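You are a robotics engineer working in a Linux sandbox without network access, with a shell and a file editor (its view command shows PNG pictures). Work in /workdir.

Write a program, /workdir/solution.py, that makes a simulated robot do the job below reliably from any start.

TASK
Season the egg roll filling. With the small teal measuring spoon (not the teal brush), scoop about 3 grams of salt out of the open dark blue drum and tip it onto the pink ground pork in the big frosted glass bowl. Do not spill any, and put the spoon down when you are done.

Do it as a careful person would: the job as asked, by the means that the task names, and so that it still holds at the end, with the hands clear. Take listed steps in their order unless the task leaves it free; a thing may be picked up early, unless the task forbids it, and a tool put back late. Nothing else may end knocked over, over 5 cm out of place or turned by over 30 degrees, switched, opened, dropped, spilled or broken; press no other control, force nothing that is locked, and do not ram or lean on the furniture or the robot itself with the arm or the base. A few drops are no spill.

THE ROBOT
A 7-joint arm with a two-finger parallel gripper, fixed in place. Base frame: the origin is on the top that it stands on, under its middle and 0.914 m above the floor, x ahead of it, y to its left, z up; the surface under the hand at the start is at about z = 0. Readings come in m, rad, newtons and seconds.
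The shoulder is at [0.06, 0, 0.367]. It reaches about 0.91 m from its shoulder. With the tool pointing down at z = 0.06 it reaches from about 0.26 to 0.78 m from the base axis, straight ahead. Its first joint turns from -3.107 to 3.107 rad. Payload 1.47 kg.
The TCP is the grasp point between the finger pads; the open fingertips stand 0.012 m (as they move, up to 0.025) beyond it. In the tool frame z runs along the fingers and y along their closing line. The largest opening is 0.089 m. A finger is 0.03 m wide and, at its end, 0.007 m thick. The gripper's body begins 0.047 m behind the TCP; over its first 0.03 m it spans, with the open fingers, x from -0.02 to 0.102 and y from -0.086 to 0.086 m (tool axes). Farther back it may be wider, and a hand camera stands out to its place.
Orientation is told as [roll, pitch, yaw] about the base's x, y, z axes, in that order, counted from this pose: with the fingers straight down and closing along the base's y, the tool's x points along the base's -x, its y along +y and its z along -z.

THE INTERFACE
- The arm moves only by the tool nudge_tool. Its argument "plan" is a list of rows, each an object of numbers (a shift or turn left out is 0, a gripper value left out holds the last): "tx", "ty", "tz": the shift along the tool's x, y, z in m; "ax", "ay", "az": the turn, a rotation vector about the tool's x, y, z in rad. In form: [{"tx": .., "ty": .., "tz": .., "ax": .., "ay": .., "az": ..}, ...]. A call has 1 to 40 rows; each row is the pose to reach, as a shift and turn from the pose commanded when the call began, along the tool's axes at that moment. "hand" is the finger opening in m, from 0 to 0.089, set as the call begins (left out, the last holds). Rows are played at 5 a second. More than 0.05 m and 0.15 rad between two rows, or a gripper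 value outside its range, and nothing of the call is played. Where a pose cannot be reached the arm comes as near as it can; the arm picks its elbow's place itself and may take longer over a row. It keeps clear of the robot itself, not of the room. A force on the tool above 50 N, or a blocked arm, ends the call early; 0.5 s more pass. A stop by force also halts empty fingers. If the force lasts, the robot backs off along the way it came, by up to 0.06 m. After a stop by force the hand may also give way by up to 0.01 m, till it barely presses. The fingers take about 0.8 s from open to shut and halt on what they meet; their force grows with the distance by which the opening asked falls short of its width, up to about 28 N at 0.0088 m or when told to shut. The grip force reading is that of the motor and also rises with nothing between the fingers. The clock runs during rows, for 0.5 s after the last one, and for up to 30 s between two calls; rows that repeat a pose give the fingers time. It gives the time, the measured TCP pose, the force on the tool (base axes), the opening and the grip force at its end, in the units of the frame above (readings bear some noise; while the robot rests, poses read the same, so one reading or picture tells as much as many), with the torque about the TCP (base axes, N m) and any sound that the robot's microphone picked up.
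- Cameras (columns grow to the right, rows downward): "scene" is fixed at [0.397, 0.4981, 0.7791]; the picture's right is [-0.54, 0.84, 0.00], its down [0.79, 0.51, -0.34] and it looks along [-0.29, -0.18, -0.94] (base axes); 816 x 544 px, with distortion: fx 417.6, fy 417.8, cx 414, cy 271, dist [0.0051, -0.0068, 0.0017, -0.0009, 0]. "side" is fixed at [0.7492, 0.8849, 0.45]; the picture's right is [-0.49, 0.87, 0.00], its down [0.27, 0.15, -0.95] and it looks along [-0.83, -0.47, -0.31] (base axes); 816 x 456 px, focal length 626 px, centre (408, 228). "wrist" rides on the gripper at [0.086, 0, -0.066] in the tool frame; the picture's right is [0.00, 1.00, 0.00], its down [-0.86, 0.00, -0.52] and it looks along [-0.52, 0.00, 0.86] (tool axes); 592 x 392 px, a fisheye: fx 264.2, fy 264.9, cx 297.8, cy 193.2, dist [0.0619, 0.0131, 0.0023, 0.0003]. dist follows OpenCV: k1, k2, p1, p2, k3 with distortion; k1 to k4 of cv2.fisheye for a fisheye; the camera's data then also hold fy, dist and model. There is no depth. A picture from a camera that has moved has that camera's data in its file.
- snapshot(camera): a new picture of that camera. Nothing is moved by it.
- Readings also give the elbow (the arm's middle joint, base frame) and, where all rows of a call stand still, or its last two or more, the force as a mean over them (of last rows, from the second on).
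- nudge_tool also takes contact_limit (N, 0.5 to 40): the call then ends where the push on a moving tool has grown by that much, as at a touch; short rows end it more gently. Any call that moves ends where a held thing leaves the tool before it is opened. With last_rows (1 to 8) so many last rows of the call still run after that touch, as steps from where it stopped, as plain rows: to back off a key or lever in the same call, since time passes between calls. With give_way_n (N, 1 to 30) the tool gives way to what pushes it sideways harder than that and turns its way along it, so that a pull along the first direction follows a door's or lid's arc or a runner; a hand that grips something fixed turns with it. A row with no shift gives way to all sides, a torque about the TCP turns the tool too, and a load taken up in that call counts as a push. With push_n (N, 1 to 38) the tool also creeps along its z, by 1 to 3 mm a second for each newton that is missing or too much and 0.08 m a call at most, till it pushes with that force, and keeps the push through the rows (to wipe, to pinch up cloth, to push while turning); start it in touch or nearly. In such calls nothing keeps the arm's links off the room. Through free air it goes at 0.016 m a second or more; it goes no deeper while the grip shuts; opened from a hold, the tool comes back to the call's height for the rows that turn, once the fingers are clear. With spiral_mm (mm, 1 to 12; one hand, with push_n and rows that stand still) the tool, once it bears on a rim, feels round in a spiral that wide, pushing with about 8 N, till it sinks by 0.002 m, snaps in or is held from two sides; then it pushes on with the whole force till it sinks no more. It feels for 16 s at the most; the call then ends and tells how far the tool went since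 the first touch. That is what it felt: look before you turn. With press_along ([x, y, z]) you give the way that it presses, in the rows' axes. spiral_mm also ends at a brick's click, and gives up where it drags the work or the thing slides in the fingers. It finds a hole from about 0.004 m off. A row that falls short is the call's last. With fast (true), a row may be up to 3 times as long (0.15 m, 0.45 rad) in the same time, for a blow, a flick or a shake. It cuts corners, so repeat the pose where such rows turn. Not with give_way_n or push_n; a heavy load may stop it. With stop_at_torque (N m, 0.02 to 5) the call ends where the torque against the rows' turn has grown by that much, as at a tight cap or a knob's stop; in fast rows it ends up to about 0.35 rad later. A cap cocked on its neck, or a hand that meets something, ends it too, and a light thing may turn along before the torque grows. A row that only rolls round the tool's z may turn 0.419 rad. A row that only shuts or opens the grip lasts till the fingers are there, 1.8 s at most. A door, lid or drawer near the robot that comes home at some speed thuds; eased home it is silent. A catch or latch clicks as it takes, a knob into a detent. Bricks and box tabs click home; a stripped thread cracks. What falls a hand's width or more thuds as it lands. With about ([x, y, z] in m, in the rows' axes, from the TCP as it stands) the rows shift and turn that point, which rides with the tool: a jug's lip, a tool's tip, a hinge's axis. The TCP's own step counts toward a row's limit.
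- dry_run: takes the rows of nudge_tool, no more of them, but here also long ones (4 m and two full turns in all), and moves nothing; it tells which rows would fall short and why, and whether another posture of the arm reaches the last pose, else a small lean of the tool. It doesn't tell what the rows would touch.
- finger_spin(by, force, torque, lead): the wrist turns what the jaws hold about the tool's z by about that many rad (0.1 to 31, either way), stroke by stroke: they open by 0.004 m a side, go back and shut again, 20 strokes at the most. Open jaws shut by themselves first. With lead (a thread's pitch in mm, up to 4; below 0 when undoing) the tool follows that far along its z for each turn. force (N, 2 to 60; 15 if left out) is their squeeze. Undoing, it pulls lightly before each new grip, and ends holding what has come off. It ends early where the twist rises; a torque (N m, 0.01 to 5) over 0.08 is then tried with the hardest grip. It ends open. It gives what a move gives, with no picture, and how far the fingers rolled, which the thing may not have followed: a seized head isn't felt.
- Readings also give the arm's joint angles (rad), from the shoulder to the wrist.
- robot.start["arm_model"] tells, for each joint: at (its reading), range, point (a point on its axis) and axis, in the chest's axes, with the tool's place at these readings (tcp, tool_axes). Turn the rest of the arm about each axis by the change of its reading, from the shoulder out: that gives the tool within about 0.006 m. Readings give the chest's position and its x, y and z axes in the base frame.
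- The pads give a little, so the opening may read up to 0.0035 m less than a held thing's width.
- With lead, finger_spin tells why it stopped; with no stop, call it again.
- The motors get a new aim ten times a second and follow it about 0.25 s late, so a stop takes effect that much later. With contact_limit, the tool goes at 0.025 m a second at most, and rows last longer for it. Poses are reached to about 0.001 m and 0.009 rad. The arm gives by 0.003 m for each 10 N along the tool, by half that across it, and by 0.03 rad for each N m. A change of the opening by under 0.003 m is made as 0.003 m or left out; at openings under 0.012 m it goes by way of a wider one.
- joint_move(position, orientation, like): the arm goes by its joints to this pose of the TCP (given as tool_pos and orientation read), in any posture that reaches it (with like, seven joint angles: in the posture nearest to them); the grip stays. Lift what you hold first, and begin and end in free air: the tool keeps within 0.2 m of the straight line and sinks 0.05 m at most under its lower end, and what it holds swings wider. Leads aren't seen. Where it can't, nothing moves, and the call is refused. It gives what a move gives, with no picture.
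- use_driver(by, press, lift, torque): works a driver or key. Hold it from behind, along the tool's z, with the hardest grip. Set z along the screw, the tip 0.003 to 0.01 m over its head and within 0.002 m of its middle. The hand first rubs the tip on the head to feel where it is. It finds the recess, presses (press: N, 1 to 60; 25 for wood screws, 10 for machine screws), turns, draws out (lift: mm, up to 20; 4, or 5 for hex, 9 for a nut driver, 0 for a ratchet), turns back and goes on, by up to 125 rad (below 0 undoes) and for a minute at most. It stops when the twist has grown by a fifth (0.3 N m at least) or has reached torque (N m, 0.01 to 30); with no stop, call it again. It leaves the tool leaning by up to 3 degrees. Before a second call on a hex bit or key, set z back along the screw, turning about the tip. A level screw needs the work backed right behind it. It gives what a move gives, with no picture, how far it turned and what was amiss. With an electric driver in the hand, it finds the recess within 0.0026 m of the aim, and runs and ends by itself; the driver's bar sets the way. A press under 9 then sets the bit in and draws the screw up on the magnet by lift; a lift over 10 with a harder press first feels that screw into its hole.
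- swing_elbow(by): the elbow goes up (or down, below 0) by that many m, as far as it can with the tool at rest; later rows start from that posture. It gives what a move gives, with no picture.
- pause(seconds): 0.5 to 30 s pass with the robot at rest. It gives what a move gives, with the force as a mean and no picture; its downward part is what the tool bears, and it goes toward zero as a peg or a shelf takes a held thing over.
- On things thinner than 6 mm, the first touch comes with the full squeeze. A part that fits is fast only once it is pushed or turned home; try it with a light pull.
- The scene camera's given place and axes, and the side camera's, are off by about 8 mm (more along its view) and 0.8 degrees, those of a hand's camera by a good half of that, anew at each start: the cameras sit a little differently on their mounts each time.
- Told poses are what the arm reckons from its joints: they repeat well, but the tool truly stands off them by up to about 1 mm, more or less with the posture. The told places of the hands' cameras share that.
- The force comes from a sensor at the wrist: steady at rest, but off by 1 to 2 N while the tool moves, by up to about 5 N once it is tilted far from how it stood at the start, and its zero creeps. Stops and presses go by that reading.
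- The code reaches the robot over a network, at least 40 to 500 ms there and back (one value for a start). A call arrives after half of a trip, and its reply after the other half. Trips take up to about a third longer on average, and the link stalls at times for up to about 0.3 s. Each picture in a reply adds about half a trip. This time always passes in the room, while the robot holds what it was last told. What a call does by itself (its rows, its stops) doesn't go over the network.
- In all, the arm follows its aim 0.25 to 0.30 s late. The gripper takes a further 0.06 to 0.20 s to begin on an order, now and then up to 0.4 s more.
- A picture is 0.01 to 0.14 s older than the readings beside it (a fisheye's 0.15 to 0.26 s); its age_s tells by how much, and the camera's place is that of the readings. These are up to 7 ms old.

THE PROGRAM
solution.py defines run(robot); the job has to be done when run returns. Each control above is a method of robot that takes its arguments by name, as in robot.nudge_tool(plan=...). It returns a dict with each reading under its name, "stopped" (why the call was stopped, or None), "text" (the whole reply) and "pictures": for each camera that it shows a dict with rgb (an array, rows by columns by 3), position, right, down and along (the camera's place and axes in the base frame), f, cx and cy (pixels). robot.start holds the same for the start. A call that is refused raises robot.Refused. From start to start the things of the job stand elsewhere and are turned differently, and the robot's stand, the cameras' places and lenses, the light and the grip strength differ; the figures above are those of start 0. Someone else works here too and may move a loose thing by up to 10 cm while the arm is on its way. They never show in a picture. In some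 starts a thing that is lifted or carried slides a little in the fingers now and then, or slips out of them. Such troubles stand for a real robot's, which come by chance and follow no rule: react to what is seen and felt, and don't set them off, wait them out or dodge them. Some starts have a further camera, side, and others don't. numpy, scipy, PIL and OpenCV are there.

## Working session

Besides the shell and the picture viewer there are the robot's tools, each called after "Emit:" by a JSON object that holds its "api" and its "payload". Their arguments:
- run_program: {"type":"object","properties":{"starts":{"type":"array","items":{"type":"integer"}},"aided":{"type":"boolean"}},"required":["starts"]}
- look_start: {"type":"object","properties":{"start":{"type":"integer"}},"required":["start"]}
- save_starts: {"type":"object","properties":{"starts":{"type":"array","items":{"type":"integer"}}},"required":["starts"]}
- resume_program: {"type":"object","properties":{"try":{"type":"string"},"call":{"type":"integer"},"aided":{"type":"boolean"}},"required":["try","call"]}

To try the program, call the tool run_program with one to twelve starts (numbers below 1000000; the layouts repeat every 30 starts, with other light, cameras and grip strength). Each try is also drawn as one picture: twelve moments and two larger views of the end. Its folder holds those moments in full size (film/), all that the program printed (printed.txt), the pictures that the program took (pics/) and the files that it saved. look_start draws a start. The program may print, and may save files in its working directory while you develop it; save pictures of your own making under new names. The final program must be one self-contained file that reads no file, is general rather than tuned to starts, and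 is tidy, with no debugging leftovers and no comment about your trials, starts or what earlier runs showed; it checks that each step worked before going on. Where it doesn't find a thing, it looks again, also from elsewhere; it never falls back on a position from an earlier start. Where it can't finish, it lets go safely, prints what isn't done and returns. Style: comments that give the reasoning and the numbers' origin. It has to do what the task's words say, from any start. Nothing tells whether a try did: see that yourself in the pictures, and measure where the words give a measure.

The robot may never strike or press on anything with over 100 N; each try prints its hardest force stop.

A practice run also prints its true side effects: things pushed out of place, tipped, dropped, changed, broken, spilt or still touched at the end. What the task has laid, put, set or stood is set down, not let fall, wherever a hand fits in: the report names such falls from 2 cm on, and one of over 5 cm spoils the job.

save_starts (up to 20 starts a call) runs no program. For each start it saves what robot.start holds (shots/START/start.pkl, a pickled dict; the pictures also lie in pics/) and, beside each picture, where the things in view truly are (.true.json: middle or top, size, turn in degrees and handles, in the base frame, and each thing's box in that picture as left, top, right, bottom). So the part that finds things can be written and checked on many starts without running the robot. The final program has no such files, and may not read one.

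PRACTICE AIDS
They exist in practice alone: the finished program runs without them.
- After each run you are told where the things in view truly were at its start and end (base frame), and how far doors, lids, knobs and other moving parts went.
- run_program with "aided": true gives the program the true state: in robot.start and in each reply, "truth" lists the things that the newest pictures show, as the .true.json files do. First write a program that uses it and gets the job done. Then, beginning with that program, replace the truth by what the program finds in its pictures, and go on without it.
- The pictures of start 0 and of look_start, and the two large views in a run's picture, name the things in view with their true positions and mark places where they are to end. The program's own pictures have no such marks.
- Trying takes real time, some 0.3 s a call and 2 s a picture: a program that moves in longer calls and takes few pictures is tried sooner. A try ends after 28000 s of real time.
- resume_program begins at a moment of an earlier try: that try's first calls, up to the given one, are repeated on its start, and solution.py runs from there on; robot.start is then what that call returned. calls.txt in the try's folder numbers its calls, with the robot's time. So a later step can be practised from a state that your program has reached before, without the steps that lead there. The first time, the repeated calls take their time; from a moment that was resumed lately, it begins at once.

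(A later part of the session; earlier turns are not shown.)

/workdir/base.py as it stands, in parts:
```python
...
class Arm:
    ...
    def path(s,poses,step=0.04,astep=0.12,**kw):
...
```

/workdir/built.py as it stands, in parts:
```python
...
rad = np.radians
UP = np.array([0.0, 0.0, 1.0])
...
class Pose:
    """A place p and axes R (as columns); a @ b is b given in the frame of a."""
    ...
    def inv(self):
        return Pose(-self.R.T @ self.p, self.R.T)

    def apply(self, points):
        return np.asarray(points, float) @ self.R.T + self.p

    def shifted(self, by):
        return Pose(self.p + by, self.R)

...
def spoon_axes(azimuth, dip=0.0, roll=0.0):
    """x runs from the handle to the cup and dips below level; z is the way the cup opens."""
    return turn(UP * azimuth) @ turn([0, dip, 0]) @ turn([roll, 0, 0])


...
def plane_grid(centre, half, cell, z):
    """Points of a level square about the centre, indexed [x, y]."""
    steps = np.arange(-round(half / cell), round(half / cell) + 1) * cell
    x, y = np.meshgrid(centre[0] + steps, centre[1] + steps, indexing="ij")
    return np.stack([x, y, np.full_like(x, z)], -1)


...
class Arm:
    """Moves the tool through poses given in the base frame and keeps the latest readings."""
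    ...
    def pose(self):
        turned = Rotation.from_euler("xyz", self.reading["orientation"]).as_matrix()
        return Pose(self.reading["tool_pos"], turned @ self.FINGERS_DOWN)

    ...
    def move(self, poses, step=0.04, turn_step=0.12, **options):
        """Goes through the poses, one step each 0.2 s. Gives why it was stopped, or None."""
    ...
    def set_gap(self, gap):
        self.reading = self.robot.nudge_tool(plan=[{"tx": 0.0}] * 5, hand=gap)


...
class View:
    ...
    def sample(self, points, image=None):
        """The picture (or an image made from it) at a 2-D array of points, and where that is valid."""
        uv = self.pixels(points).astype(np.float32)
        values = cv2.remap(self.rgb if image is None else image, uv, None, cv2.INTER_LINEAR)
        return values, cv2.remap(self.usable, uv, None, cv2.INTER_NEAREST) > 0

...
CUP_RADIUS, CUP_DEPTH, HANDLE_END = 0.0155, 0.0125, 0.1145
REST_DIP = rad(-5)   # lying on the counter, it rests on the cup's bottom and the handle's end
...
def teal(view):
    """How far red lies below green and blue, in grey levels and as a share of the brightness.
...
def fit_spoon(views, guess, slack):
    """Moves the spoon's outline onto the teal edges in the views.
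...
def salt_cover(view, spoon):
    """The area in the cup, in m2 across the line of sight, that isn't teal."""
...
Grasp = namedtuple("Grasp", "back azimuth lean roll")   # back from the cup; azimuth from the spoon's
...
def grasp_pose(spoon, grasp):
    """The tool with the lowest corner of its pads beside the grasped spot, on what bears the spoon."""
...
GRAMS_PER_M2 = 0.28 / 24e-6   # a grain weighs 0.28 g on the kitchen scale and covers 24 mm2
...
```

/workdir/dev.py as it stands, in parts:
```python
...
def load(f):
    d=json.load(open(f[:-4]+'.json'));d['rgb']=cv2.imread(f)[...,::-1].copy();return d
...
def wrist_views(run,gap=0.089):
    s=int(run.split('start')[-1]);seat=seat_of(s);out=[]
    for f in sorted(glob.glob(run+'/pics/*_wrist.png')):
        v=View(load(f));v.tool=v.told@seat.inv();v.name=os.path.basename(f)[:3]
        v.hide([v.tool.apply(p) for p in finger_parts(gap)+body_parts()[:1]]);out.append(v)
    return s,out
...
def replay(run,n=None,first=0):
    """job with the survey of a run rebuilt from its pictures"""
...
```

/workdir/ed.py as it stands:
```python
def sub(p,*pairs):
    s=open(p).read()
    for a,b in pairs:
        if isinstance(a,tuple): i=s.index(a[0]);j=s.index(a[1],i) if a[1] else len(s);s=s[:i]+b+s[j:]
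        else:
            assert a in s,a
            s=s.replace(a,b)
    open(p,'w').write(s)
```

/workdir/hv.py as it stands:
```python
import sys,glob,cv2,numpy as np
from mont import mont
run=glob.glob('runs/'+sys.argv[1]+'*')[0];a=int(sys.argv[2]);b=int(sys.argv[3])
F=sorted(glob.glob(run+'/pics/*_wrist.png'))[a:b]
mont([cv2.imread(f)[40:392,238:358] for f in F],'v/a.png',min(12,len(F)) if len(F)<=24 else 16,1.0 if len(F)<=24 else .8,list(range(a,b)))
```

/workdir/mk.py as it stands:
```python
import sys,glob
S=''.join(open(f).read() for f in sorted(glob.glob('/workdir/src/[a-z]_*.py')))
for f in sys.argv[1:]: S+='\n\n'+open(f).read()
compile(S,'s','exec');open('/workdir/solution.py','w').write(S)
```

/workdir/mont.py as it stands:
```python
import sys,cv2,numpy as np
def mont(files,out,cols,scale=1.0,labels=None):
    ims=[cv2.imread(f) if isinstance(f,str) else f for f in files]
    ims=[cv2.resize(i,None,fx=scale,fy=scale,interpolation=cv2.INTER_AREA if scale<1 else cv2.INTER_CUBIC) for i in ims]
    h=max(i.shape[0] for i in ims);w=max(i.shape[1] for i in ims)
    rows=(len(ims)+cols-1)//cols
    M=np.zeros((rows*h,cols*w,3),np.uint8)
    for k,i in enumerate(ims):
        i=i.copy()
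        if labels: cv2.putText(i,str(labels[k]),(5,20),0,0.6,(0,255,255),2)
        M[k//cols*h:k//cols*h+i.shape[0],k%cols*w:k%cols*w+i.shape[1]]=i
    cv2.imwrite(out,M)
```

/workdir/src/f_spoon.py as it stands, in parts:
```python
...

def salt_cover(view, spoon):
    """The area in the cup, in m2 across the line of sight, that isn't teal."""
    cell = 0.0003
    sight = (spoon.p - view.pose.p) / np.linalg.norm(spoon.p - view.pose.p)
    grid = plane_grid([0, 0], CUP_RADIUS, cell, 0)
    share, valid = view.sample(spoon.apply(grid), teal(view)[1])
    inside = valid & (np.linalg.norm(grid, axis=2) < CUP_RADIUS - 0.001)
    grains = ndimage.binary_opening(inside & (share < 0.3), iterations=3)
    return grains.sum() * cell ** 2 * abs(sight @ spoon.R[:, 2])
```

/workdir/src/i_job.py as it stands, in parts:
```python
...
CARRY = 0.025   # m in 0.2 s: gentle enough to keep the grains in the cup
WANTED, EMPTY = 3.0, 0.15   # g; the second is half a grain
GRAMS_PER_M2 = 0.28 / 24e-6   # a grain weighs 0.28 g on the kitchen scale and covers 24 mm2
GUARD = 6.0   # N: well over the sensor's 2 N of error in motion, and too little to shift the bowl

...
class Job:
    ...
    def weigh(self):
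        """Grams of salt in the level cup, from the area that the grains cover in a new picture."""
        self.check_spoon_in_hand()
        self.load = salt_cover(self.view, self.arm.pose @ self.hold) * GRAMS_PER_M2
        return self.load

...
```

Emit:
{"api": "run_program", "payload": {"starts": [60,68,74,53]}}

```text
start 60: the program ran to its end; ended at 455 s after 226 calls; force stops 0; side effects: measuring spoon is still touched; picture: runs/019_start60/film.png
truly, at the start (base frame, m): teal measuring spoon middle [0.027, 0.458, 0.003], turned 39.0 degrees; salt drum middle [0.26, 0.46, 0.064], turned 0.0 degrees; frosted glass bowl middle [0.02, 0.676, 0.078], turned 0.0 degrees; teal pastry brush middle [-0.112, 0.391, 0.062], turned 109.0 degrees; brush cup middle [-0.105, 0.375, 0.038], turned 0.0 degrees; egg roll wrapper middle [0.041, 0.26, 0.005], its own corners [[-0.057, 0.177, 0.003], [0.12, 0.161, 0.005], [0.136, 0.339, 0.005], [-0.041, 0.355, 0.004]], 100% lying open; egg roll wrapper middle [0.043, 0.255, 0.004], its own corners [[-0.04, 0.158, 0.004], [0.137, 0.17, 0.004], [0.126, 0.348, 0.004], [-0.052, 0.336, 0.004]], 100% lying open; egg roll wrapper middle [0.038, 0.258, 0.003], its own corners [[-0.056, 0.172, 0.002], [0.121, 0.162, 0.002], [0.132, 0.34, 0.003], [-0.046, 0.35, 0.002]], 100% lying open; egg roll wrapper middle [0.044, 0.259, 0.002], its own corners [[-0.043, 0.165, 0.002], [0.135, 0.171, 0.001], [0.13, 0.349, 0.002], [-0.048, 0.343, 0.002]], 100% lying open; egg roll middle [0.237, 0.27, 0.018], turned 87.0 degrees; cornstarch lid middle [-0.245, 0.247, 0.148], turned 0.0 degrees; egg roll middle [0.282, 0.27, 0.018], turned 90.0 degrees; egg roll middle [0.327, 0.27, 0.018], turned 93.0 degrees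; cornstarch canister middle [-0.245, 0.247, 0.076], turned 0.0 degrees; carrot piece middle [-0.149, 0.597, 0.02], turned 100.0 degrees; carrot piece middle [-0.136, 0.624, 0.023], turned 20.0 degrees
truly, at the end (base frame, m): teal measuring spoon middle [0.084, 0.576, 0.177], turned -72.0 degrees; salt drum middle [0.26, 0.46, 0.064], turned 0.0 degrees; frosted glass bowl middle [0.02, 0.676, 0.078], turned 0.0 degrees; cutting board middle [0.028, 0.734, 0.008], turned 9.0 degrees; teal pastry brush middle [-0.112, 0.391, 0.062], turned 109.0 degrees; brush cup middle [-0.105, 0.375, 0.038], turned 0.0 degrees; egg roll wrapper middle [0.041, 0.26, 0.005], its own corners [[-0.057, 0.177, 0.003], [0.12, 0.161, 0.005], [0.136, 0.339, 0.005], [-0.041, 0.355, 0.004]], 100% lying open; egg roll wrapper middle [0.044, 0.259, 0.002], its own corners [[-0.043, 0.165, 0.002], [0.135, 0.171, 0.001], [0.13, 0.349, 0.002], [-0.048, 0.343, 0.002]], 100% lying open; garlic powder jar middle [0.285, 0.815, 0.056], turned 15.0 degrees; egg roll wrapper middle [0.043, 0.255, 0.004], its own corners [[-0.04, 0.158, 0.004], [0.137, 0.17, 0.004], [0.126, 0.348, 0.004], [-0.052, 0.336, 0.004]], 100% lying open; egg roll middle [0.237, 0.27, 0.018], turned 87.0 degrees; egg roll middle [0.282, 0.27, 0.018], turned 90.0 degrees; garlic powder lid middle [-0.24, 0.665, 0.008], turned 0.0 degrees; egg roll middle [0.327, 0.27, 0.018], turned 93.0 degrees; steel tray middle [0.33, 0.27, 0.009], turned 0.0 degrees; big fluted bowl middle [-0.297, 0.511, 0.054], turned 0.0 degrees
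truly, parts that move: kitchen scale tare button slides from 0 (shut) to 2 (open) mm: -0 at the start, -0 to -0 on the way, -0 at the end
69 survey ; 92 begin ; 100 begin (0.13, 'swing', [0.03, 0.0, 0.0, -0.17]); 114 touch_down -0.0006; 120 pick True; 132 begin (0.5, 'tr', [0.008, 0.429, 0.012]); 141 touch_down 0.0012; 146 put_down ; 151 find_spoon_again ; 157 begin (0.19, 'swing', [0.08, 0.0, 0.79, 0.0]); 172 touch_down -0.0004; 177 pick True; 178 check_spoon_in_hand 0.0048; 187 begin (0.38, 'tr', [2.62, 0.96]); 188 follow [0.001, 0.0, 0.0]; stroke 0.0030 0.72; 211 check_spoon_in_hand 0.0052; stroke 0.0041 0.69; 222 check_spoon_in_hand 0.0032; stroke 0.0053 0.80; stroke 0.0064 2.40; 246 check_spoon_in_hand 0.0088; stroke 0.0066 2.36; stroke 0.0068 3.15; 264 begin (0.76, 'tr', [0.355, 0.529, 0.012]); 273 touch_down 0.0011; 278 put_down ; 283 find_spoon_again ; 286 begin (0.44, 'tr', [0.08, 0.0, 0.79, 0.0]); 301 touch_down -0.0013; 306 pick !the spoon slipped out of the fingers; 306 renew_grasp !the spoon slipped out of the fingers; the spoon slipped out of the fingers
313 find_spoon_again ; 321 begin (0.43, 'swing', [0.08, 0.0, 0.79, 0.0]); 335 touch_down -0.0014; 340 pick !the spoon slipped out of the fingers; the spoon slipped out of the fingers
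347 find_spoon_again ; 354 begin (0.43, 'swing', [0.08, 0.0, 0.79, 0.0]); 369 touch_down -0.0016; 374 pick True; 383 begin (0.38, 'tr', [2.62, 0.96]); 384 follow [0.0, 0.0, 0.0]; 395 check_spoon_in_hand 0.0029; stroke 0.0030 3.12; 402 begin (0.34, 'tr', None); 403 check_spoon_in_hand 0.0027; 406 follow [0.0015, 0.0, 0.0]; bowl 0.59 [0.066 0.63  0.249] 3.45; 410 begin (0.35, 'tr', None); 411 follow [0.0, 0.0015, 0.0]; bowl 0.31 [0.066 0.628 0.181] 3.23; 440 check_spoon_in_hand 0.0038; 454 turn_over !salt sticks in the spoon; salt sticks in the spoon

start 68: the program ran to its end; ended at 180 s after 102 calls; force stops 0; side effects: none; picture: runs/019_start68/film.png
truly, at the start (base frame, m): teal measuring spoon middle [0.068, 0.462, 0.003], turned -141.0 degrees; salt drum middle [0.26, 0.46, 0.064], turned 0.0 degrees; frosted glass bowl middle [0.02, 0.676, 0.078], turned 0.0 degrees; teal pastry brush middle [-0.112, 0.391, 0.062], turned 109.0 degrees; carrot piece middle [-0.149, 0.597, 0.02], turned 100.0 degrees; carrot piece middle [-0.136, 0.624, 0.023], turned 20.0 degrees; brush cup middle [-0.105, 0.375, 0.038], turned 0.0 degrees; big fluted bowl middle [-0.297, 0.511, 0.054], turned 0.0 degrees; cornstarch lid middle [-0.245, 0.247, 0.148], turned 0.0 degrees; garlic powder lid middle [-0.24, 0.665, 0.008], turned 0.0 degrees; oyster sauce cap middle [-0.426, 0.25, 0.29], turned 112.0 degrees; cornstarch canister middle [-0.245, 0.247, 0.076], turned 0.0 degrees; cutting board middle [0.028, 0.734, 0.008], turned 8.0 degrees; egg roll wrapper middle [0.041, 0.26, 0.005], its own corners [[-0.057, 0.177, 0.003], [0.12, 0.161, 0.005], [0.136, 0.339, 0.005], [-0.041, 0.355, 0.004]], 100% lying open
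truly, at the end (base frame, m): teal measuring spoon middle [0.128, 0.488, 0.003], turned -124.0 degrees; salt drum middle [0.26, 0.46, 0.064], turned 0.0 degrees; frosted glass bowl middle [0.02, 0.676, 0.078], turned 0.0 degrees; teal pastry brush middle [-0.112, 0.391, 0.062], turned 109.0 degrees; brush cup middle [-0.105, 0.375, 0.038], turned 0.0 degrees
59 survey ; 86 begin (0.12, 'swing', [0.08, 0.0, 0.52, 0.0]); 100 touch_down -0.0005; 105 pick True; 114 begin (0.38, 'tr', [6.02, 0.96]); 115 follow [-0.001, -0.001, 0.0]; stroke 0.0030 2.28; stroke 0.0032 2.99; 144 begin (-0.04, 'tr', None); 145 check_spoon_in_hand 0.0036; 145 follow [0.0, -0.0015, 0.0]; bowl 0.53 [0.072 0.634 0.279] 3.26; 156 turn_over ; 161 begin (0.04, 'tr', [0.154, 0.528, 0.012]); 169 touch_down 0.0012; 173 put_down ; 178 find_spoon_again ; About 3.0 g of salt are on the pork, and the spoon is put down.

start 74: the program ran to its end; ended at 415 s after 169 calls; force stops 0; side effects: none; picture: runs/019_start74/film.png
truly, at the start (base frame, m): teal measuring spoon middle [0.688, -0.136, 0.003], turned 137.0 degrees; salt drum middle [0.863, -0.212, 0.064], turned -45.0 degrees; frosted glass bowl middle [0.846, 0.111, 0.078], turned -45.0 degrees; cornstarch lid middle [0.355, -0.006, 0.148], turned -45.0 degrees; cornstarch canister middle [0.355, -0.006, 0.076], turned -45.0 degrees; egg roll wrapper middle [0.566, -0.198, 0.005], its own corners [[0.438, -0.188, 0.003], [0.553, -0.324, 0.005], [0.69, -0.21, 0.005], [0.575, -0.073, 0.004]], 100% lying open; egg roll wrapper middle [0.564, -0.204, 0.004], its own corners [[0.438, -0.213, 0.004], [0.571, -0.33, 0.004], [0.689, -0.196, 0.004], [0.554, -0.079, 0.004]], 100% lying open; egg roll wrapper middle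 [0.563, -0.198, 0.003], its own corners [[0.435, -0.192, 0.002], [0.554, -0.324, 0.002], [0.687, -0.206, 0.003], [0.568, -0.073, 0.002]], 100% lying open; egg roll wrapper middle [0.564, -0.201, 0.001], its own corners [[0.436, -0.199, 0.001], [0.56, -0.327, 0.001], [0.689, -0.204, 0.001], [0.565, -0.076, 0.001]], 100% lying open; egg roll wrapper middle [0.568, -0.202, 0.002], its own corners [[0.44, -0.206, 0.002], [0.57, -0.328, 0.001], [0.693, -0.198, 0.002], [0.562, -0.076, 0.002]], 100% lying open; teal pastry brush middle [0.551, 0.002, 0.062], turned 64.0 degrees; brush cup middle [0.544, -0.014, 0.038], turned -45.0 degrees; oyster sauce cap middle [0.229, 0.125, 0.29], turned 67.0 degrees; oyster sauce bottle middle [0.229, 0.125, 0.147], turned 67.0 degrees
truly, at the end (base frame, m): teal measuring spoon middle [0.822, -0.118, 0.003], turned -175.0 degrees; salt drum middle [0.863, -0.212, 0.064], turned -45.0 degrees; frosted glass bowl middle [0.846, 0.111, 0.078], turned -45.0 degrees; teal pastry brush middle [0.551, 0.002, 0.062], turned 64.0 degrees; egg roll middle [0.712, -0.33, 0.018], turned 42.0 degrees
65 survey ; 87 begin ; 96 begin (0.43, 'swing', [0.05, 3.14, 0.0, 0.0]); 112 touch_down -0.0019; 118 pick True; 134 begin (0.75, 'swing', [0.701, -0.039, 0.012]); 143 touch_down 0.0038; 148 put_down ; 154 find_spoon_again ; 164 begin (0.44, 'swing', [0.08, 0.0, 1.05, 0.0]); 180 touch_down -0.003; 186 pick True; 200 begin (-0.06, 'swing', [6.02, 0.66]); 202 check_spoon_in_hand 0.0029; 202 follow [-0.001, -0.001, 0.0]; stroke 0.0030 0.47; stroke 0.0043 0.72; stroke 0.0054 0.71; stroke 0.0065 0.74; stroke 0.0077 0.75; stroke 0.0088 1.03; stroke 0.0097 1.27; stroke 0.0105 1.39; stroke 0.0112 2.31; stroke 0.0114 2.58; stroke 0.0116 2.41; stroke 0.0118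 2.39; 361 check_spoon_in_hand 0.0121; stroke 0.0120 3.15; 368 begin (0.33, 'tr', None); 370 follow [-0.003, 0.003, 0.0]; bowl 0.36 [0.852 0.042 0.18 ] 3.23; 383 turn_over ; 393 begin (-0.03, 'swing', [0.872, -0.112, 0.012]); 402 touch_down 0.0009; 407 put_down ; 413 find_spoon_again ; About 3.1 g of salt are on the pork, and the spoon is put down.

start 53: the program ran to its end; ended at 325 s after 165 calls; force stops 0; side effects: measuring spoon is still touched; picture: runs/019_start53/film.png
truly, at the start (base frame, m): teal measuring spoon middle [0.226, 0.071, 0.003], turned 160.0 degrees; salt drum middle [0.46, -0.31, 0.064], turned -90.0 degrees; frosted glass bowl middle [0.676, -0.07, 0.078], turned -90.0 degrees; cornstarch lid middle [0.247, 0.195, 0.148], turned -90.0 degrees; oyster sauce cap middle [0.25, 0.376, 0.29], turned 22.0 degrees; teal pastry brush middle [0.391, 0.062, 0.062], turned 19.0 degrees; cornstarch canister middle [0.247, 0.195, 0.076], turned -90.0 degrees; brush cup middle [0.375, 0.055, 0.038], turned -90.0 degrees; oyster sauce bottle middle [0.25, 0.376, 0.147], turned 22.0 degrees; big fluted bowl middle [0.511, 0.247, 0.054], turned -90.0 degrees; carrot piece middle [0.624, 0.086, 0.023], turned -70.0 degrees; egg roll wrapper middle [0.26, -0.091, 0.005], its own corners [[0.177, 0.007, 0.003], [0.161, -0.17, 0.005], [0.339, -0.187, 0.005], [0.355, -0.009, 0.004]], 100% lying open; egg roll wrapper middle [0.258, -0.089, 0.003], its own corners [[0.172, 0.006, 0.002], [0.162, -0.171, 0.002], [0.34, -0.182, 0.003], [0.35, -0.004, 0.002]], 100% lying open; egg roll wrapper middle [0.255, -0.093, 0.004], its own corners [[0.158, -0.01, 0.004], [0.17, -0.187, 0.004], [0.348, -0.176, 0.004], [0.336, 0.002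, 0.004]], 100% lying open; egg roll wrapper middle [0.257, -0.091, 0.001], its own corners [[0.168, 0.001, 0.001], [0.164, -0.178, 0.001], [0.343, -0.182, 0.001], [0.346, -0.003, 0.001]], 100% lying open; egg roll wrapper middle [0.259, -0.094, 0.002], its own corners [[0.165, -0.007, 0.002], [0.171, -0.185, 0.001], [0.349, -0.18, 0.002], [0.343, -0.002, 0.002]], 100% lying open
truly, at the end (base frame, m): teal measuring spoon middle [0.58, -0.135, 0.249], turned -160.0 degrees; salt drum middle [0.46, -0.31, 0.064], turned -90.0 degrees; frosted glass bowl middle [0.676, -0.07, 0.078], turned -90.0 degrees; cutting board middle [0.734, -0.078, 0.008], turned -82.0 degrees; teal pastry brush middle [0.391, 0.062, 0.062], turned 19.0 degrees; brush cup middle [0.375, 0.055, 0.038], turned -90.0 degrees; garlic powder jar middle [0.815, -0.335, 0.056], turned -75.0 degrees; egg roll wrapper middle [0.26, -0.091, 0.005], its own corners [[0.177, 0.007, 0.003], [0.161, -0.17, 0.005], [0.339, -0.187, 0.005], [0.355, -0.009, 0.004]], 100% lying open; egg roll wrapper middle [0.259, -0.094, 0.002], its own corners [[0.165, -0.007, 0.002], [0.171, -0.185, 0.001], [0.349, -0.18, 0.002], [0.343, -0.002, 0.002]], 100% lying open; egg roll wrapper middle [0.255, -0.093, 0.004], its own corners [[0.158, -0.01, 0.004], [0.17, -0.187, 0.004], [0.348, -0.176, 0.004], [0.336, 0.002, 0.004]], 100% lying open; egg roll wrapper middle [0.257, -0.091, 0.001], its own corners [[0.168, 0.001, 0.001], [0.164, -0.178, 0.001], [0.343, -0.182, 0.001], [0.346, -0.003, 0.001]], 100% lying open; egg roll middle [0.27, -0.287, 0.018], turned -3.0 degrees; garlic powder lid middle [0.665, 0.19, 0.008], turned -90.0 degrees; egg roll middle [0.27, -0.332, 0.018], turned 0.0 degrees
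truly, parts that move: gas can cover turns from 0 (shut) to 100 (open) degrees: -0 at the start, -0 to -0 on the way, -0 at the end; gas stove knob turns from 0 (shut) to 165 (open) degrees: 0 at the start, 0 to 0 on the way, 0 at the end
128 survey ; 151 begin ; 162 begin (-0.1, 'swing', [0.0, 3.14, 0.35, -0.17]); 176 touch_down -0.0011; 182 pick True; 202 begin (0.03, 'tr', [0.073, 0.366, 0.012]); 212 touch_down 0.0019; 216 put_down ; 221 find_spoon_again ; 234 begin (0.17, 'swing', [0.08, 0.0, 0.79, 0.0]); 248 touch_down -0.0011; 254 pick True; 275 begin (0.38, 'swing', [1.05, 0.96]); 276 check_spoon_in_hand 0.0083; 276 follow [0.001, -0.001, 0.0]; stroke 0.0030 3.32; 294 begin (0.34, 'tr', None); 296 check_spoon_in_hand 0.0124; 299 follow [0.0, -0.0015, 0.0]; bowl 0.53 [ 0.615 -0.122  0.246] 3.77; 303 begin (0.35, 'tr', None); 307 check_spoon_in_hand 0.003; 307 follow [-0.0015, -0.0015, 0.0]; bowl 0.52 [ 0.623 -0.117  0.249] 3.44; 312 begin (0.35, 'tr', None); 316 follow [-0.0015, -0.0015, 0.0]; bowl 0.51 [ 0.624 -0.118  0.251] 3.64; 320 begin (0.35, 'tr', None); 324 follow [-0.0015, -0.0015, 0.0]; bowl 0.51 [ 0.625 -0.117  0.251] 3.61; found no way to tip the salt on the pork
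```

```bash
cd /workdir && cat > cups.py <<'EOF'
"""cups.py RUN... : rectified close-ups of the held cup, with reading"""
from dev import *
def cups(run,first=0):
    f=f'v/C{os.path.basename(run)}.pkl'
    if os.path.exists(f): return pickle.load(open(f,'rb'))
    s,V=wrist_views(run,0.015);out=[]
    try: mount=replay(run,4).mount
    except Exception: mount=pickle.load(open(f'v/J{os.path.basename(run)}_0.pkl','rb'))[1]
    sp=Pose([0,0,CUP_DEPTH],spoon_axes(0,REST_DIP));hold=None
    H=[grasp_pose(sp,Grasp(b,0,rad(l),0)).inv()@sp for l in (45,60,30) for b in (.075,.055,.04)]
    for k,v in enumerate(V):
        if k<12: continue
        v.pose=v.told@mount;best=(None,[0])
        if (teal(v)[1][250:330,280:320]>.3).mean()<.3: continue
        for h in ([hold] if hold else [])+H:
            r=fit_spoon([v],v.tool@h,np.array([.01,.003,.004,.03,.08,.03]))
            if r[1][0]>best[1][0]: best=r
            if best[1][0]>.85: break
        if best[1][0]>.6:
            hold=v.tool.inv()@best[0];out.append((k,v,best[0]))
    pickle.dump(out,open(f,'wb'));return out
def crop(v,p,n=150): return v.sample(p.apply(plane_grid([0,0],.0195,.039/n,0)))[0][::-1,::-1,::-1].copy()
if __name__=='__main__':
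    ims=[];L=[]
    for r in sys.argv[1:]:
        for run in sorted(glob.glob('runs/'+r+'*')):
            for k,v,p in cups(run):
                ims.append(crop(v,p,140));L.append(f"{run.split('start')[1]}:{k} {salt_cover(v,p)*GRAMS_PER_M2/.28:.1f}")
    mont(ims,'v/a.png',10,1,L)
EOF
python cups.py 019
```

```text
(no output)
```

View /workdir/v/a.png

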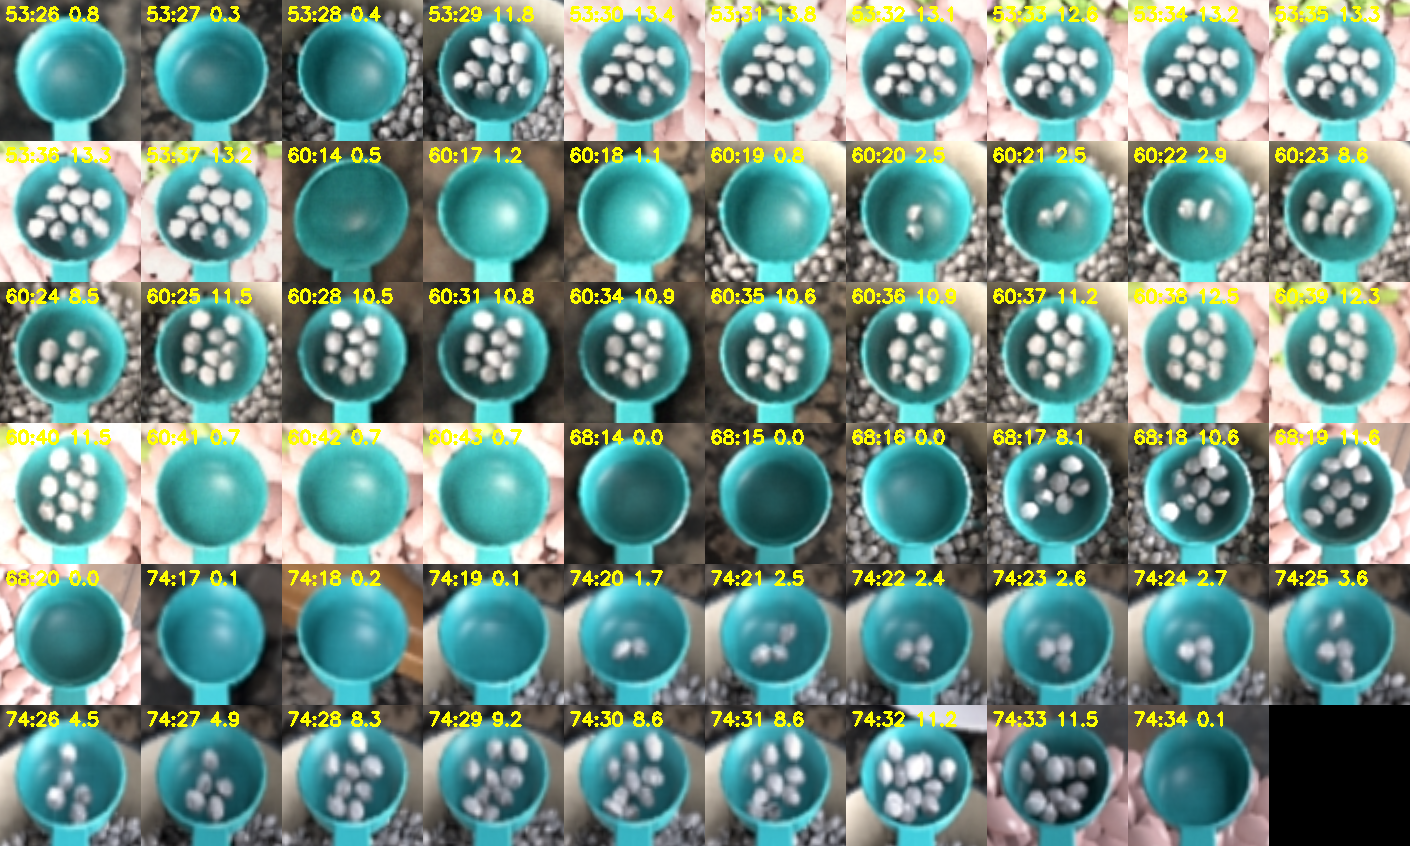

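```bash
cd /workdir && sed -i 's/    try: mount=replay(run,4).mount/    resumed=not os.path.exists(run+"\/pics\/000_wrist.png")\n    try: mount=Pose([0,0,0],np.eye(3)) if resumed else replay(run,4).mount/; s/        if k<12: continue/        if k<12 and not resumed: continue/' cups.py && cat > t2.py <<'EOF'
from cups import *
ims=[];L=[];S=[]
for run in ['runs/015_start45','runs/016_start45','runs/017_start53','runs/017_start60','runs/019_start53','runs/019_start60','runs/019_start68','runs/019_start74']:
    last=-9
    for k,v,p in cups(run):
        c=salt_cover(v,p)*GRAMS_PER_M2/.28
        if c>6 and (abs(c-last)>.35 or '019' not in run) and c<15.5:
            last=c;S.append((run,k));ims.append(crop(v,p,180));L.append(f"{len(S)-1}")
print(len(S),[(r[5:8]+r[-2:],k) for r,k in S])
pickle.dump(S,open('v/S.pkl','wb'))
mont(ims,'v/a.png',8,1,L)
EOF
python t2.py
```

```text
52 [('01545', 1), ('01545', 2), ('01545', 3), ('01545', 4), ('01545', 5), ('01645', 4), ('01645', 5), ('01645', 6), ('01645', 7), ('01645', 8), ('01645', 9), ('01645', 10), ('01645', 11), ('01645', 12), ('01753', 24), ('01753', 25), ('01753', 26), ('01753', 27), ('01753', 35), ('01753', 36), ('01753', 37), ('01760', 21), ('01760', 22), ('01760', 23), ('01760', 24), ('01760', 25), ('01760', 26), ('01760', 27), ('01760', 28), ('01760', 29), ('01760', 30), ('01953', 29), ('01953', 30), ('01953', 31), ('01953', 32), ('01953', 33), ('01953', 34), ('01960', 23), ('01960', 25), ('01960', 28), ('01960', 34), ('01960', 35), ('01960', 37), ('01960', 38), ('01960', 40), ('01968', 17), ('01968', 18), ('01968', 19), ('01974', 28), ('01974', 29), ('01974', 30), ('01974', 32)]
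```

View /workdir/v/a.png

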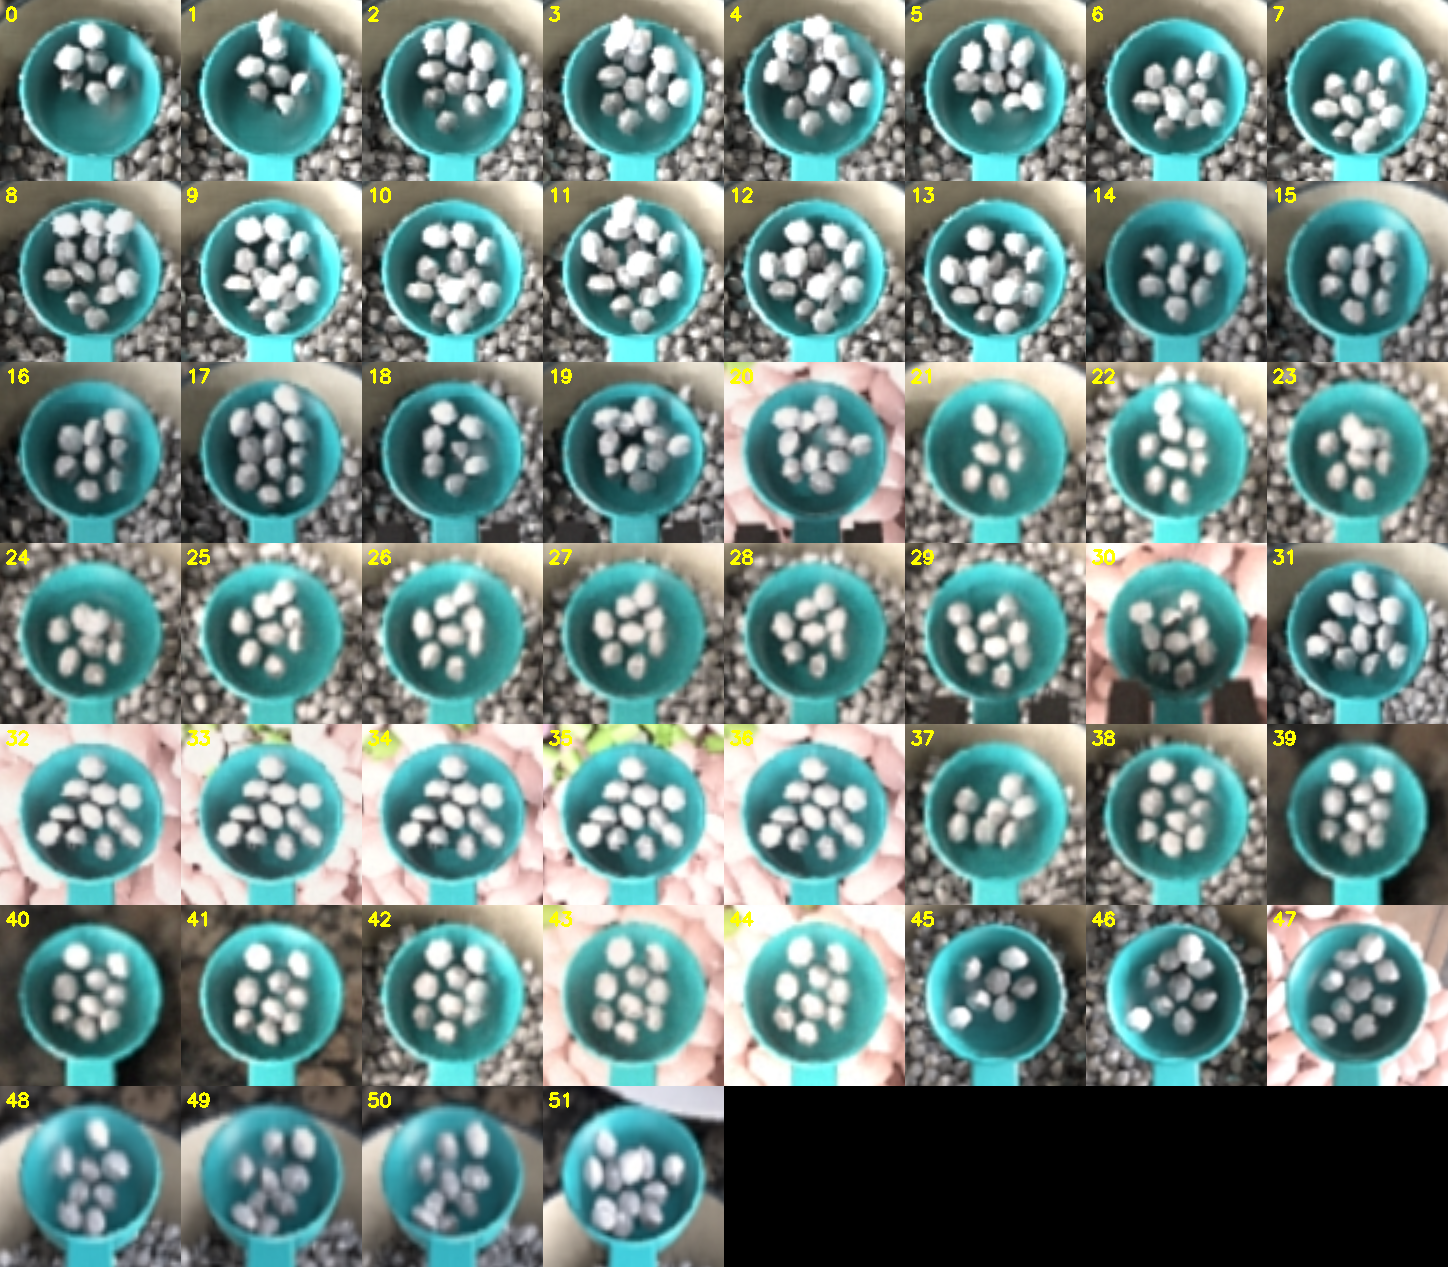

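```bash
cd /workdir && cat > lab.py <<'EOF'
from cups import *
S=pickle.load(open('v/S.pkl','rb'))
N=[6,7,11,12,15,10,10,10,13,13,13,15,15,15,7,8,8,10,7,10,10,6,8,8,8,8,8,8,8,9,9,11,11,11,11,11,11,7,9,9,9,9,9,9,9,7,9,9,8,10,10,13]
LAB=dict(zip(S,N))
for r,d in {'019_start53':{26:0,27:0,28:0},'019_start60':{17:0,18:0,19:0,20:2,21:2,22:2,41:0,42:0},'019_start68':{14:0,16:0,20:0},'019_start74':{17:0,19:0,20:2,21:3,22:3,23:3,24:3,25:4,26:5,27:5,34:0},'016_start45':{0:0,1:5,2:5,3:5},'017_start60':{19:0,31:0}}.items():
    for k,n in d.items(): LAB[('runs/'+r,k)]=n
exec(open('lab2.py').read()) if os.path.exists('lab2.py') else None
DATA=[(run,k,v,p,LAB[run,k]) for run in sorted({r for r,_ in LAB}) for k,v,p in cups(run) if (run,k) in LAB]
EOF
cat > t2.py <<'EOF'
from lab import *
cell=.0003
def fields(v,p):
    grid=plane_grid([0,0],CUP_RADIUS+.002,cell,0);rr=np.linalg.norm(grid,axis=2)
    rgb,valid=v.sample(p.apply(grid));rgb=rgb.astype(np.float32)
    r,gb=rgb[...,0],rgb[...,1:].mean(2);inside=valid&(rr<CUP_RADIUS-.001)
    ratio=r/(gb+5)
    k=np.percentile(ratio[inside],15)
    white=(r-k*gb)/(1-k)
    return white,(ratio-k)/(1-k),inside,gb
def est(v,p,h=.5,t=.6,sig=.0014,rel=.05):
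    w,q,inside,gb=fields(v,p)
    core=inside&(q>t);w=w*inside
    top=ndimage.maximum_filter(w*core,15)
    g=(w>h*top)&(top>0)&inside
    g=ndimage.binary_opening(g,iterations=3)
    sight=(p.p-v.pose.p)/np.linalg.norm(p.p-v.pose.p)
    area=g.sum()*cell**2*abs(sight@p.R[:,2])*1e6
    s=sig/cell;L=-ndimage.gaussian_laplace(w,s)*s*s/(ndimage.gaussian_filter(gb,s)+10)
    pk=(L==ndimage.maximum_filter(L,int(.003/cell)|1))&(L>rel)&(ndimage.gaussian_filter(q,2)>t)&inside
    return area,pk.sum()
n=np.array([d[4] for d in DATA]);m=(n>=6)&(n<=13)
old=np.array([salt_cover(d[2],d[3])*1e6 for d in DATA])
def rep(name,x):
    c=np.median(x[m]/n[m]);e=x/c-n;print(name,'per',round(c,2),'rms',e[m].std().round(2),'max',e[m].min().round(1),e[m].max().round(1),'empty',(x[n==0]/c).max().round(1),'15:',(x[n==15]/c).round(1))
rep('old',old)
for h in (.4,.5,.6):
  for t in (.6,.75): rep(f'area {h} {t}',np.array([est(d[2],d[3],h,t)[0] for d in DATA]))
for sig in (.0009,.0012,.0015):
  for rel in (.03,.06): 
    x=np.array([est(d[2],d[3],.5,.65,sig,rel)[1] for d in DATA]);rep(f'peaks {sig} {rel}',x);print('    ',np.bincount((x-n)[m]+5))
EOF
python t2.py
```

```text
old per 27.44 rms 1.04 max -3.2 1.9 empty 1.1 15: [13.1 13.2 12.8 12.3]
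area 0.4 0.6 per 18.89 rms 0.96 max -2.7 2.2 empty 3.6 15: [12.9 13.9 13.2 12.7]
area 0.4 0.75 per 18.89 rms 0.98 max -2.7 2.2 empty 1.9 15: [12.9 13.9 13.2 12.7]
area 0.5 0.6 per 15.72 rms 1.1 max -2.9 2.7 empty 3.3 15: [13.3 14.2 13.6 13. ]
area 0.5 0.75 per 15.72 rms 1.11 max -2.9 2.7 empty 2.0 15: [13.3 14.2 13.6 13. ]
area 0.6 0.6 per 12.96 rms 1.31 max -3.3 3.3 empty 2.6 15: [12.5 14.7 13.4 12.3]
area 0.6 0.75 per 12.96 rms 1.32 max -3.3 3.3 empty 2.1 15: [12.5 14.7 13.4 12.3]
peaks 0.0009 0.03 per 1.26 rms 1.37 max -2.7 3.6 empty 0.8 15: [13.5 15.9 14.3 14.3]
     [ 0  0  0  0  1  3 10  9 11  3  6  4  0  1]
peaks 0.0009 0.06 per 1.26 rms 1.37 max -2.7 3.6 empty 0.8 15: [12.7 15.9 14.3 14.3]
     [ 0  0  0  0  1  3 10  9 11  3  6  4  0  1]
peaks 0.0012 0.03 per 1.0 rms 0.73 max -1.0 2.0 empty 1.0 15: [12. 14. 15. 12.]
     [ 0  0  0  0  6 29 10  3]
peaks 0.0012 0.06 per 1.0 rms 0.73 max -1.0 2.0 empty 1.0 15: [12. 14. 15. 12.]
     [ 0  0  0  0  6 29 10  3]
peaks 0.0015 0.03 per 1.0 rms 0.78 max -3.0 1.0 empty 1.0 15: [10. 13. 11. 10.]
     [ 0  0  1  5  7 34  1]
peaks 0.0015 0.06 per 1.0 rms 0.78 max -3.0 1.0 empty 1.0 15: [10. 13. 11. 10.]
     [ 0  0  1  5  7 34  1]
```

```bash
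cd /workdir && cat > t3.py <<'EOF'
from lab import *
cell=.0003
F=[]
for d in DATA:
    v,p=d[2:4];grid=plane_grid([0,0],CUP_RADIUS+.004,cell,0);rr=np.linalg.norm(grid,axis=2)
    rgb,valid=v.sample(p.apply(grid));rgb=rgb.astype(np.float32)
    r,gb=rgb[...,0],rgb[...,1:].mean(2);inside=valid&(rr<CUP_RADIUS-.001)
    ratio=r/(gb+5);k=np.percentile(ratio[inside],15)
    F.append((r,gb,ratio,k,inside,rr))
n=np.array([d[4] for d in DATA]);m=(n>=6)&(n<=13)
def peaks(f,sig,t,mode,sep):
    r,gb,ratio,k,inside,rr=f;q=(ratio-k)/(1-k);w=np.maximum(r-k*gb,0)*(rr<CUP_RADIUS-.0003)
    if mode==1: w=np.sqrt(w)
    if mode==2: w=r*(rr<CUP_RADIUS-.0003)
    s=sig/cell;L=-ndimage.gaussian_laplace(w,s)
    h=int(sep/cell);fp=np.hypot(*np.mgrid[-h:h+1,-h:h+1])<=h
    return ((L==cv2.dilate(L,fp.astype(np.uint8)))&(L>0)&(ndimage.gaussian_filter(q,2)>t)&inside).sum()
def area(f,t):
    r,gb,ratio,k,inside,rr=f;q=(ratio-k)/(1-k)
    return ndimage.binary_opening(inside&(q>t),iterations=3).sum()*cell**2*1e6
A={}
for t in (.5,.6,.7,.8,.9):
    x=np.array([area(f,t) for f in F]);c=np.median(x[m]/n[m]);e=x/c-n;A[t]=x/c
    print('area',t,round(c,1),e[m].std().round(2),e[m].min().round(1),e[m].max().round(1),(x/c)[n==0].max().round(1),(x/c)[n==15].round(1))
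res=[]
for sig in (.0011,.0012,.0013,.0014):
  for t in (.6,.7,.8):
    for mode in (0,1,2):
      for sep in (.002,.0027):
        x=np.array([peaks(f,sig,t,mode,sep) for f in F]);e=x-n
        res.append((round(float(np.sqrt((e[n>0]**2).mean())),2),sig,t,mode,sep,np.bincount(np.clip(e[m],-3,3)+3,minlength=7).tolist(),int(x[n==0].sum()),x[n==15].tolist(),round(float(np.sqrt((((x+A[.7])/2-n)[m]**2).mean())),2)))
for r in sorted(res)[:10]: print(r)
EOF
python t3.py
```

```text
area 0.5 25.6 0.83 -2.5 1.4 1.3 [13.9 13.7 13.5 13. ]
area 0.6 23.2 0.86 -2.6 1.5 0.8 [14.5 14.2 14.  13.4]
area 0.7 20.6 1.0 -3.0 1.6 0.7 [14.9 14.7 14.5 14. ]
area 0.8 17.0 1.38 -4.2 1.5 0.7 [15.2 15.5 15.1 14.5]
area 0.9 11.4 3.08 -8.8 3.0 0.9 [13.  14.9 14.4 14.7]
(0.8, 0.0012, 0.7, 1, 0.002, [0, 1, 4, 29, 12, 2, 0], 6, [13, 15, 14, 12], 0.77)
(0.82, 0.0012, 0.7, 2, 0.002, [0, 1, 6, 33, 7, 1, 0], 6, [12, 14, 13, 12], 0.74)
(0.84, 0.0012, 0.8, 2, 0.002, [0, 1, 8, 31, 7, 1, 0], 1, [12, 14, 13, 12], 0.76)
(0.86, 0.0012, 0.6, 1, 0.002, [0, 1, 4, 25, 16, 2, 0], 13, [13, 15, 14, 12], 0.76)
(0.9, 0.0011, 0.7, 1, 0.0027, [0, 2, 6, 30, 9, 1, 0], 6, [11, 14, 14, 12], 0.78)
(0.91, 0.0012, 0.6, 2, 0.002, [0, 1, 5, 32, 8, 2, 0], 12, [12, 14, 13, 12], 0.74)
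(0.91, 0.0012, 0.7, 0, 0.002, [1, 1, 6, 34, 6, 0, 0], 7, [11, 14, 13, 12], 0.8)
(0.92, 0.0011, 0.7, 2, 0.002, [0, 2, 4, 25, 13, 3, 1], 7, [14, 15, 15, 12], 0.87)
(0.93, 0.0011, 0.7, 0, 0.002, [0, 2, 4, 24, 14, 4, 0], 7, [14, 14, 13, 12], 0.84)
(0.94, 0.0012, 0.8, 0, 0.002, [1, 1, 8, 32, 6, 0, 0], 1, [11, 14, 13, 12], 0.81)
```

```bash
cd /workdir && python - <<'EOF'
from ed import sub
sub('src/f_spoon.py',(("def salt_cover",None),'''def count_grains(view, spoon):
    """How many grains lie in the level cup, to about one grain.

    It is the mean of two counts that err in different ways: the bright spots of a grain's size
    (6 mm), and the area that isn't teal, of which each grain covers 24.4 mm2."""
    cell = 0.0003
    grid = plane_grid([0, 0], CUP_RADIUS + 0.004, cell, 0)
    from_rim = CUP_RADIUS - np.linalg.norm(grid, axis=2)
    flat, valid = view.sample(spoon.apply(grid))
    inside = valid & (from_rim > 0.001)
    red = flat[..., 0].astype(float)
    ratio = red / (flat[..., 1:].mean(2) + 5)
    bare = np.percentile(ratio[from_rim > 0.001], 15)   # the cup's own colour in this light
    white = (ratio - bare) / (1 - bare)
    area = ndimage.binary_opening(inside & (white > 0.55), iterations=3).sum() * cell ** 2
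    spots = -ndimage.gaussian_laplace(red * (from_rim > cell), 0.0012 / cell)
    near = np.linalg.norm(plane_grid([0, 0], 6, 1, 0), axis=2) <= 6
    peaks = (spots == ndimage.maximum_filter(spots, footprint=near)) & (spots > 0) & inside
    return (area / 24.4e-6 + (peaks & (ndimage.gaussian_filter(white, 2) > 0.75)).sum()) / 2
'''))
sub('src/i_job.py',("salt_cover(self.view, self.arm.pose @ self.hold) * GRAMS_PER_M2","GRAIN * count_grains(self.view, self.arm.pose @ self.hold)"),
("GRAMS_PER_M2 = 0.28 / 24e-6   # a grain weighs 0.28 g on the kitchen scale and covers 24 mm2\n","GRAIN = 0.28   # g: 50 grains weigh 14 g on the kitchen scale\n"),
("WANTED, EMPTY = 3.0, 0.15   # g; the second is half a grain","WANTED, EMPTY = 3.0, 0.35   # g; a glint in the empty cup can pass for one grain"),
("from the area that the grains cover in a new picture","as counted in a new picture"))
EOF
sed -i 's/salt_cover(v,p)\*GRAMS_PER_M2\/.28/count_grains(v,p)/' cups.py
cat > t3.py <<'EOF'
from lab import *
n=np.array([d[4] for d in DATA]);x=np.array([count_grains(d[2],d[3]) for d in DATA])
for k in np.unique(n): print(k,np.sort(x[n==k]).round(1))
EOF
python t3.py; python hv.py 019_start60 25 37; awk '$2>275 && $2<342 {printf "%s:%s:%s ", $1,$2,substr($4,1,5)}' runs/019_start60/calls.txt
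```

```text
0 [0.  0.  0.  0.  0.  0.1 0.2 0.2 0.2 0.2 0.3 0.3 0.4 0.5 0.8 0.9 1.1]
2 [1.9 2.  2.  2.1]
3 [2.8 2.8 2.9 3. ]
4 [3.9]
5 [4.6 4.7 4.9 4.9 5. ]
6 [6.1 6.7]
7 [6.4 6.7 6.8 6.9 7.4]
8 [7.8 7.8 7.8 7.9 8.1 8.2 8.2 8.3 8.3 8.7]
9 [ 7.2  7.5  8.8  8.9  9.4  9.4  9.4  9.9 10.1 10.2 10.6]
10 [ 8.7  9.1  9.4  9.4  9.8  9.9 10.1 11.3]
11 [10.7 11.1 11.1 11.1 11.1 11.1 11.1]
12 [12.3]
13 [11.7 11.8 12.1 13. ]
15 [12.6 13.1 13.4 14. ]
123:275.1:nudge 124:277.8:nudge 125:279.9:nudge 126:281.1:pause 127:281.3:snaps 128:283.1:nudge 129:284.8:nudge 130:285.0:dry_r 131:286.5:nudge 132:287.7:pause 133:287.9:snaps 134:290.1:nudge 135:295.0:nudge 136:296.1:pause 137:296.3:snaps 138:297.3:nudge 139:298.8:nudge 140:301.1:nudge 141:302.0:nudge 142:303.9:nudge 143:305.5:nudge 144:307.4:nudge 145:309.6:nudge 146:311.0:pause 147:311.1:snaps 148:312.9:nudge 149:314.8:nudge 150:316.9:nudge 151:318.3:joint 152:318.5:dry_r 153:320.6:nudge 154:321.7:pause 155:321.9:snaps 156:324.2:nudge 157:329.0:nudge 158:330.2:pause 159:330.4:snaps 160:331.4:nudge 161:332.7:nudge 162:335.1:nudge 163:336.0:nudge 164:338.1:nudge 165:339.6:nudge 166:341.5:nudge 
```

View /workdir/v/a.png

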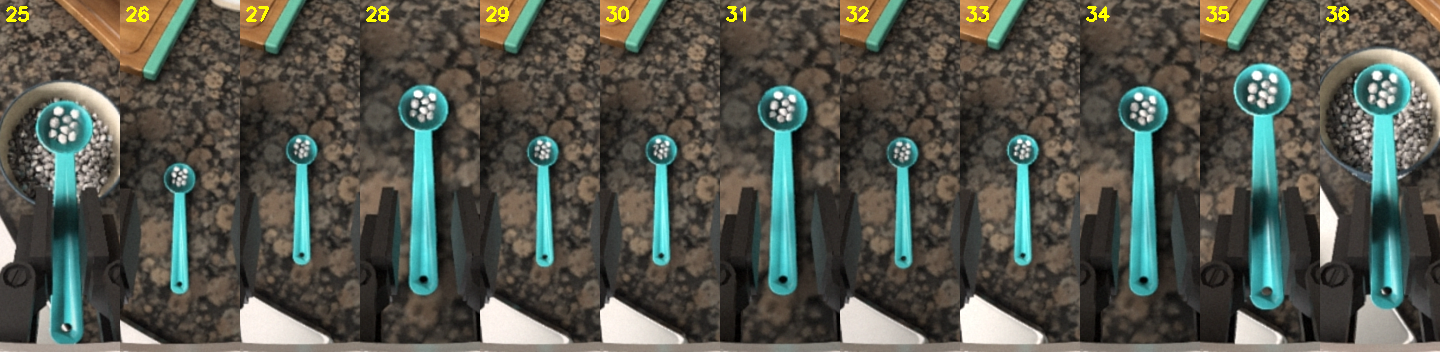

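```bash
cd /workdir && cat > x3.py <<'EOF'
def run(robot):
    arm=Arm.__new__(Arm);arm.robot=robot;arm.reading=robot.pause(seconds=0.5)
    P=arm.pose;print(P.p.round(4),np.round(arm.reading['contact_force'],1))
    for lift in (1,1,0,0,2,2,3,3,4,0,1,-0.5):
        Q=P.shifted(lift/1000*UP);arm.move([Q.shifted(.002*UP),Q],step=.005)
        z=arm.pose.p[2]-P.p[2];arm.set_gap(0.0);g=arm.gap;f=arm.reading['contact_force'][2]
        st=arm.move([Q.shifted(.02*UP)],step=.015)
        print(lift,round(z*1e3,1),'gap',round(g*1e3,1),'fz',round(f,1),'->',round(arm.gap*1e3,1),round(arm.reading['grasp_force'],1),(st or '')[:70])
        if arm.gap<.005: arm.set_gap(.026)
        arm.move([Q],step=.005);arm.set_gap(.026)
EOF
python mk.py x3.py
```

```text
(no output)
```

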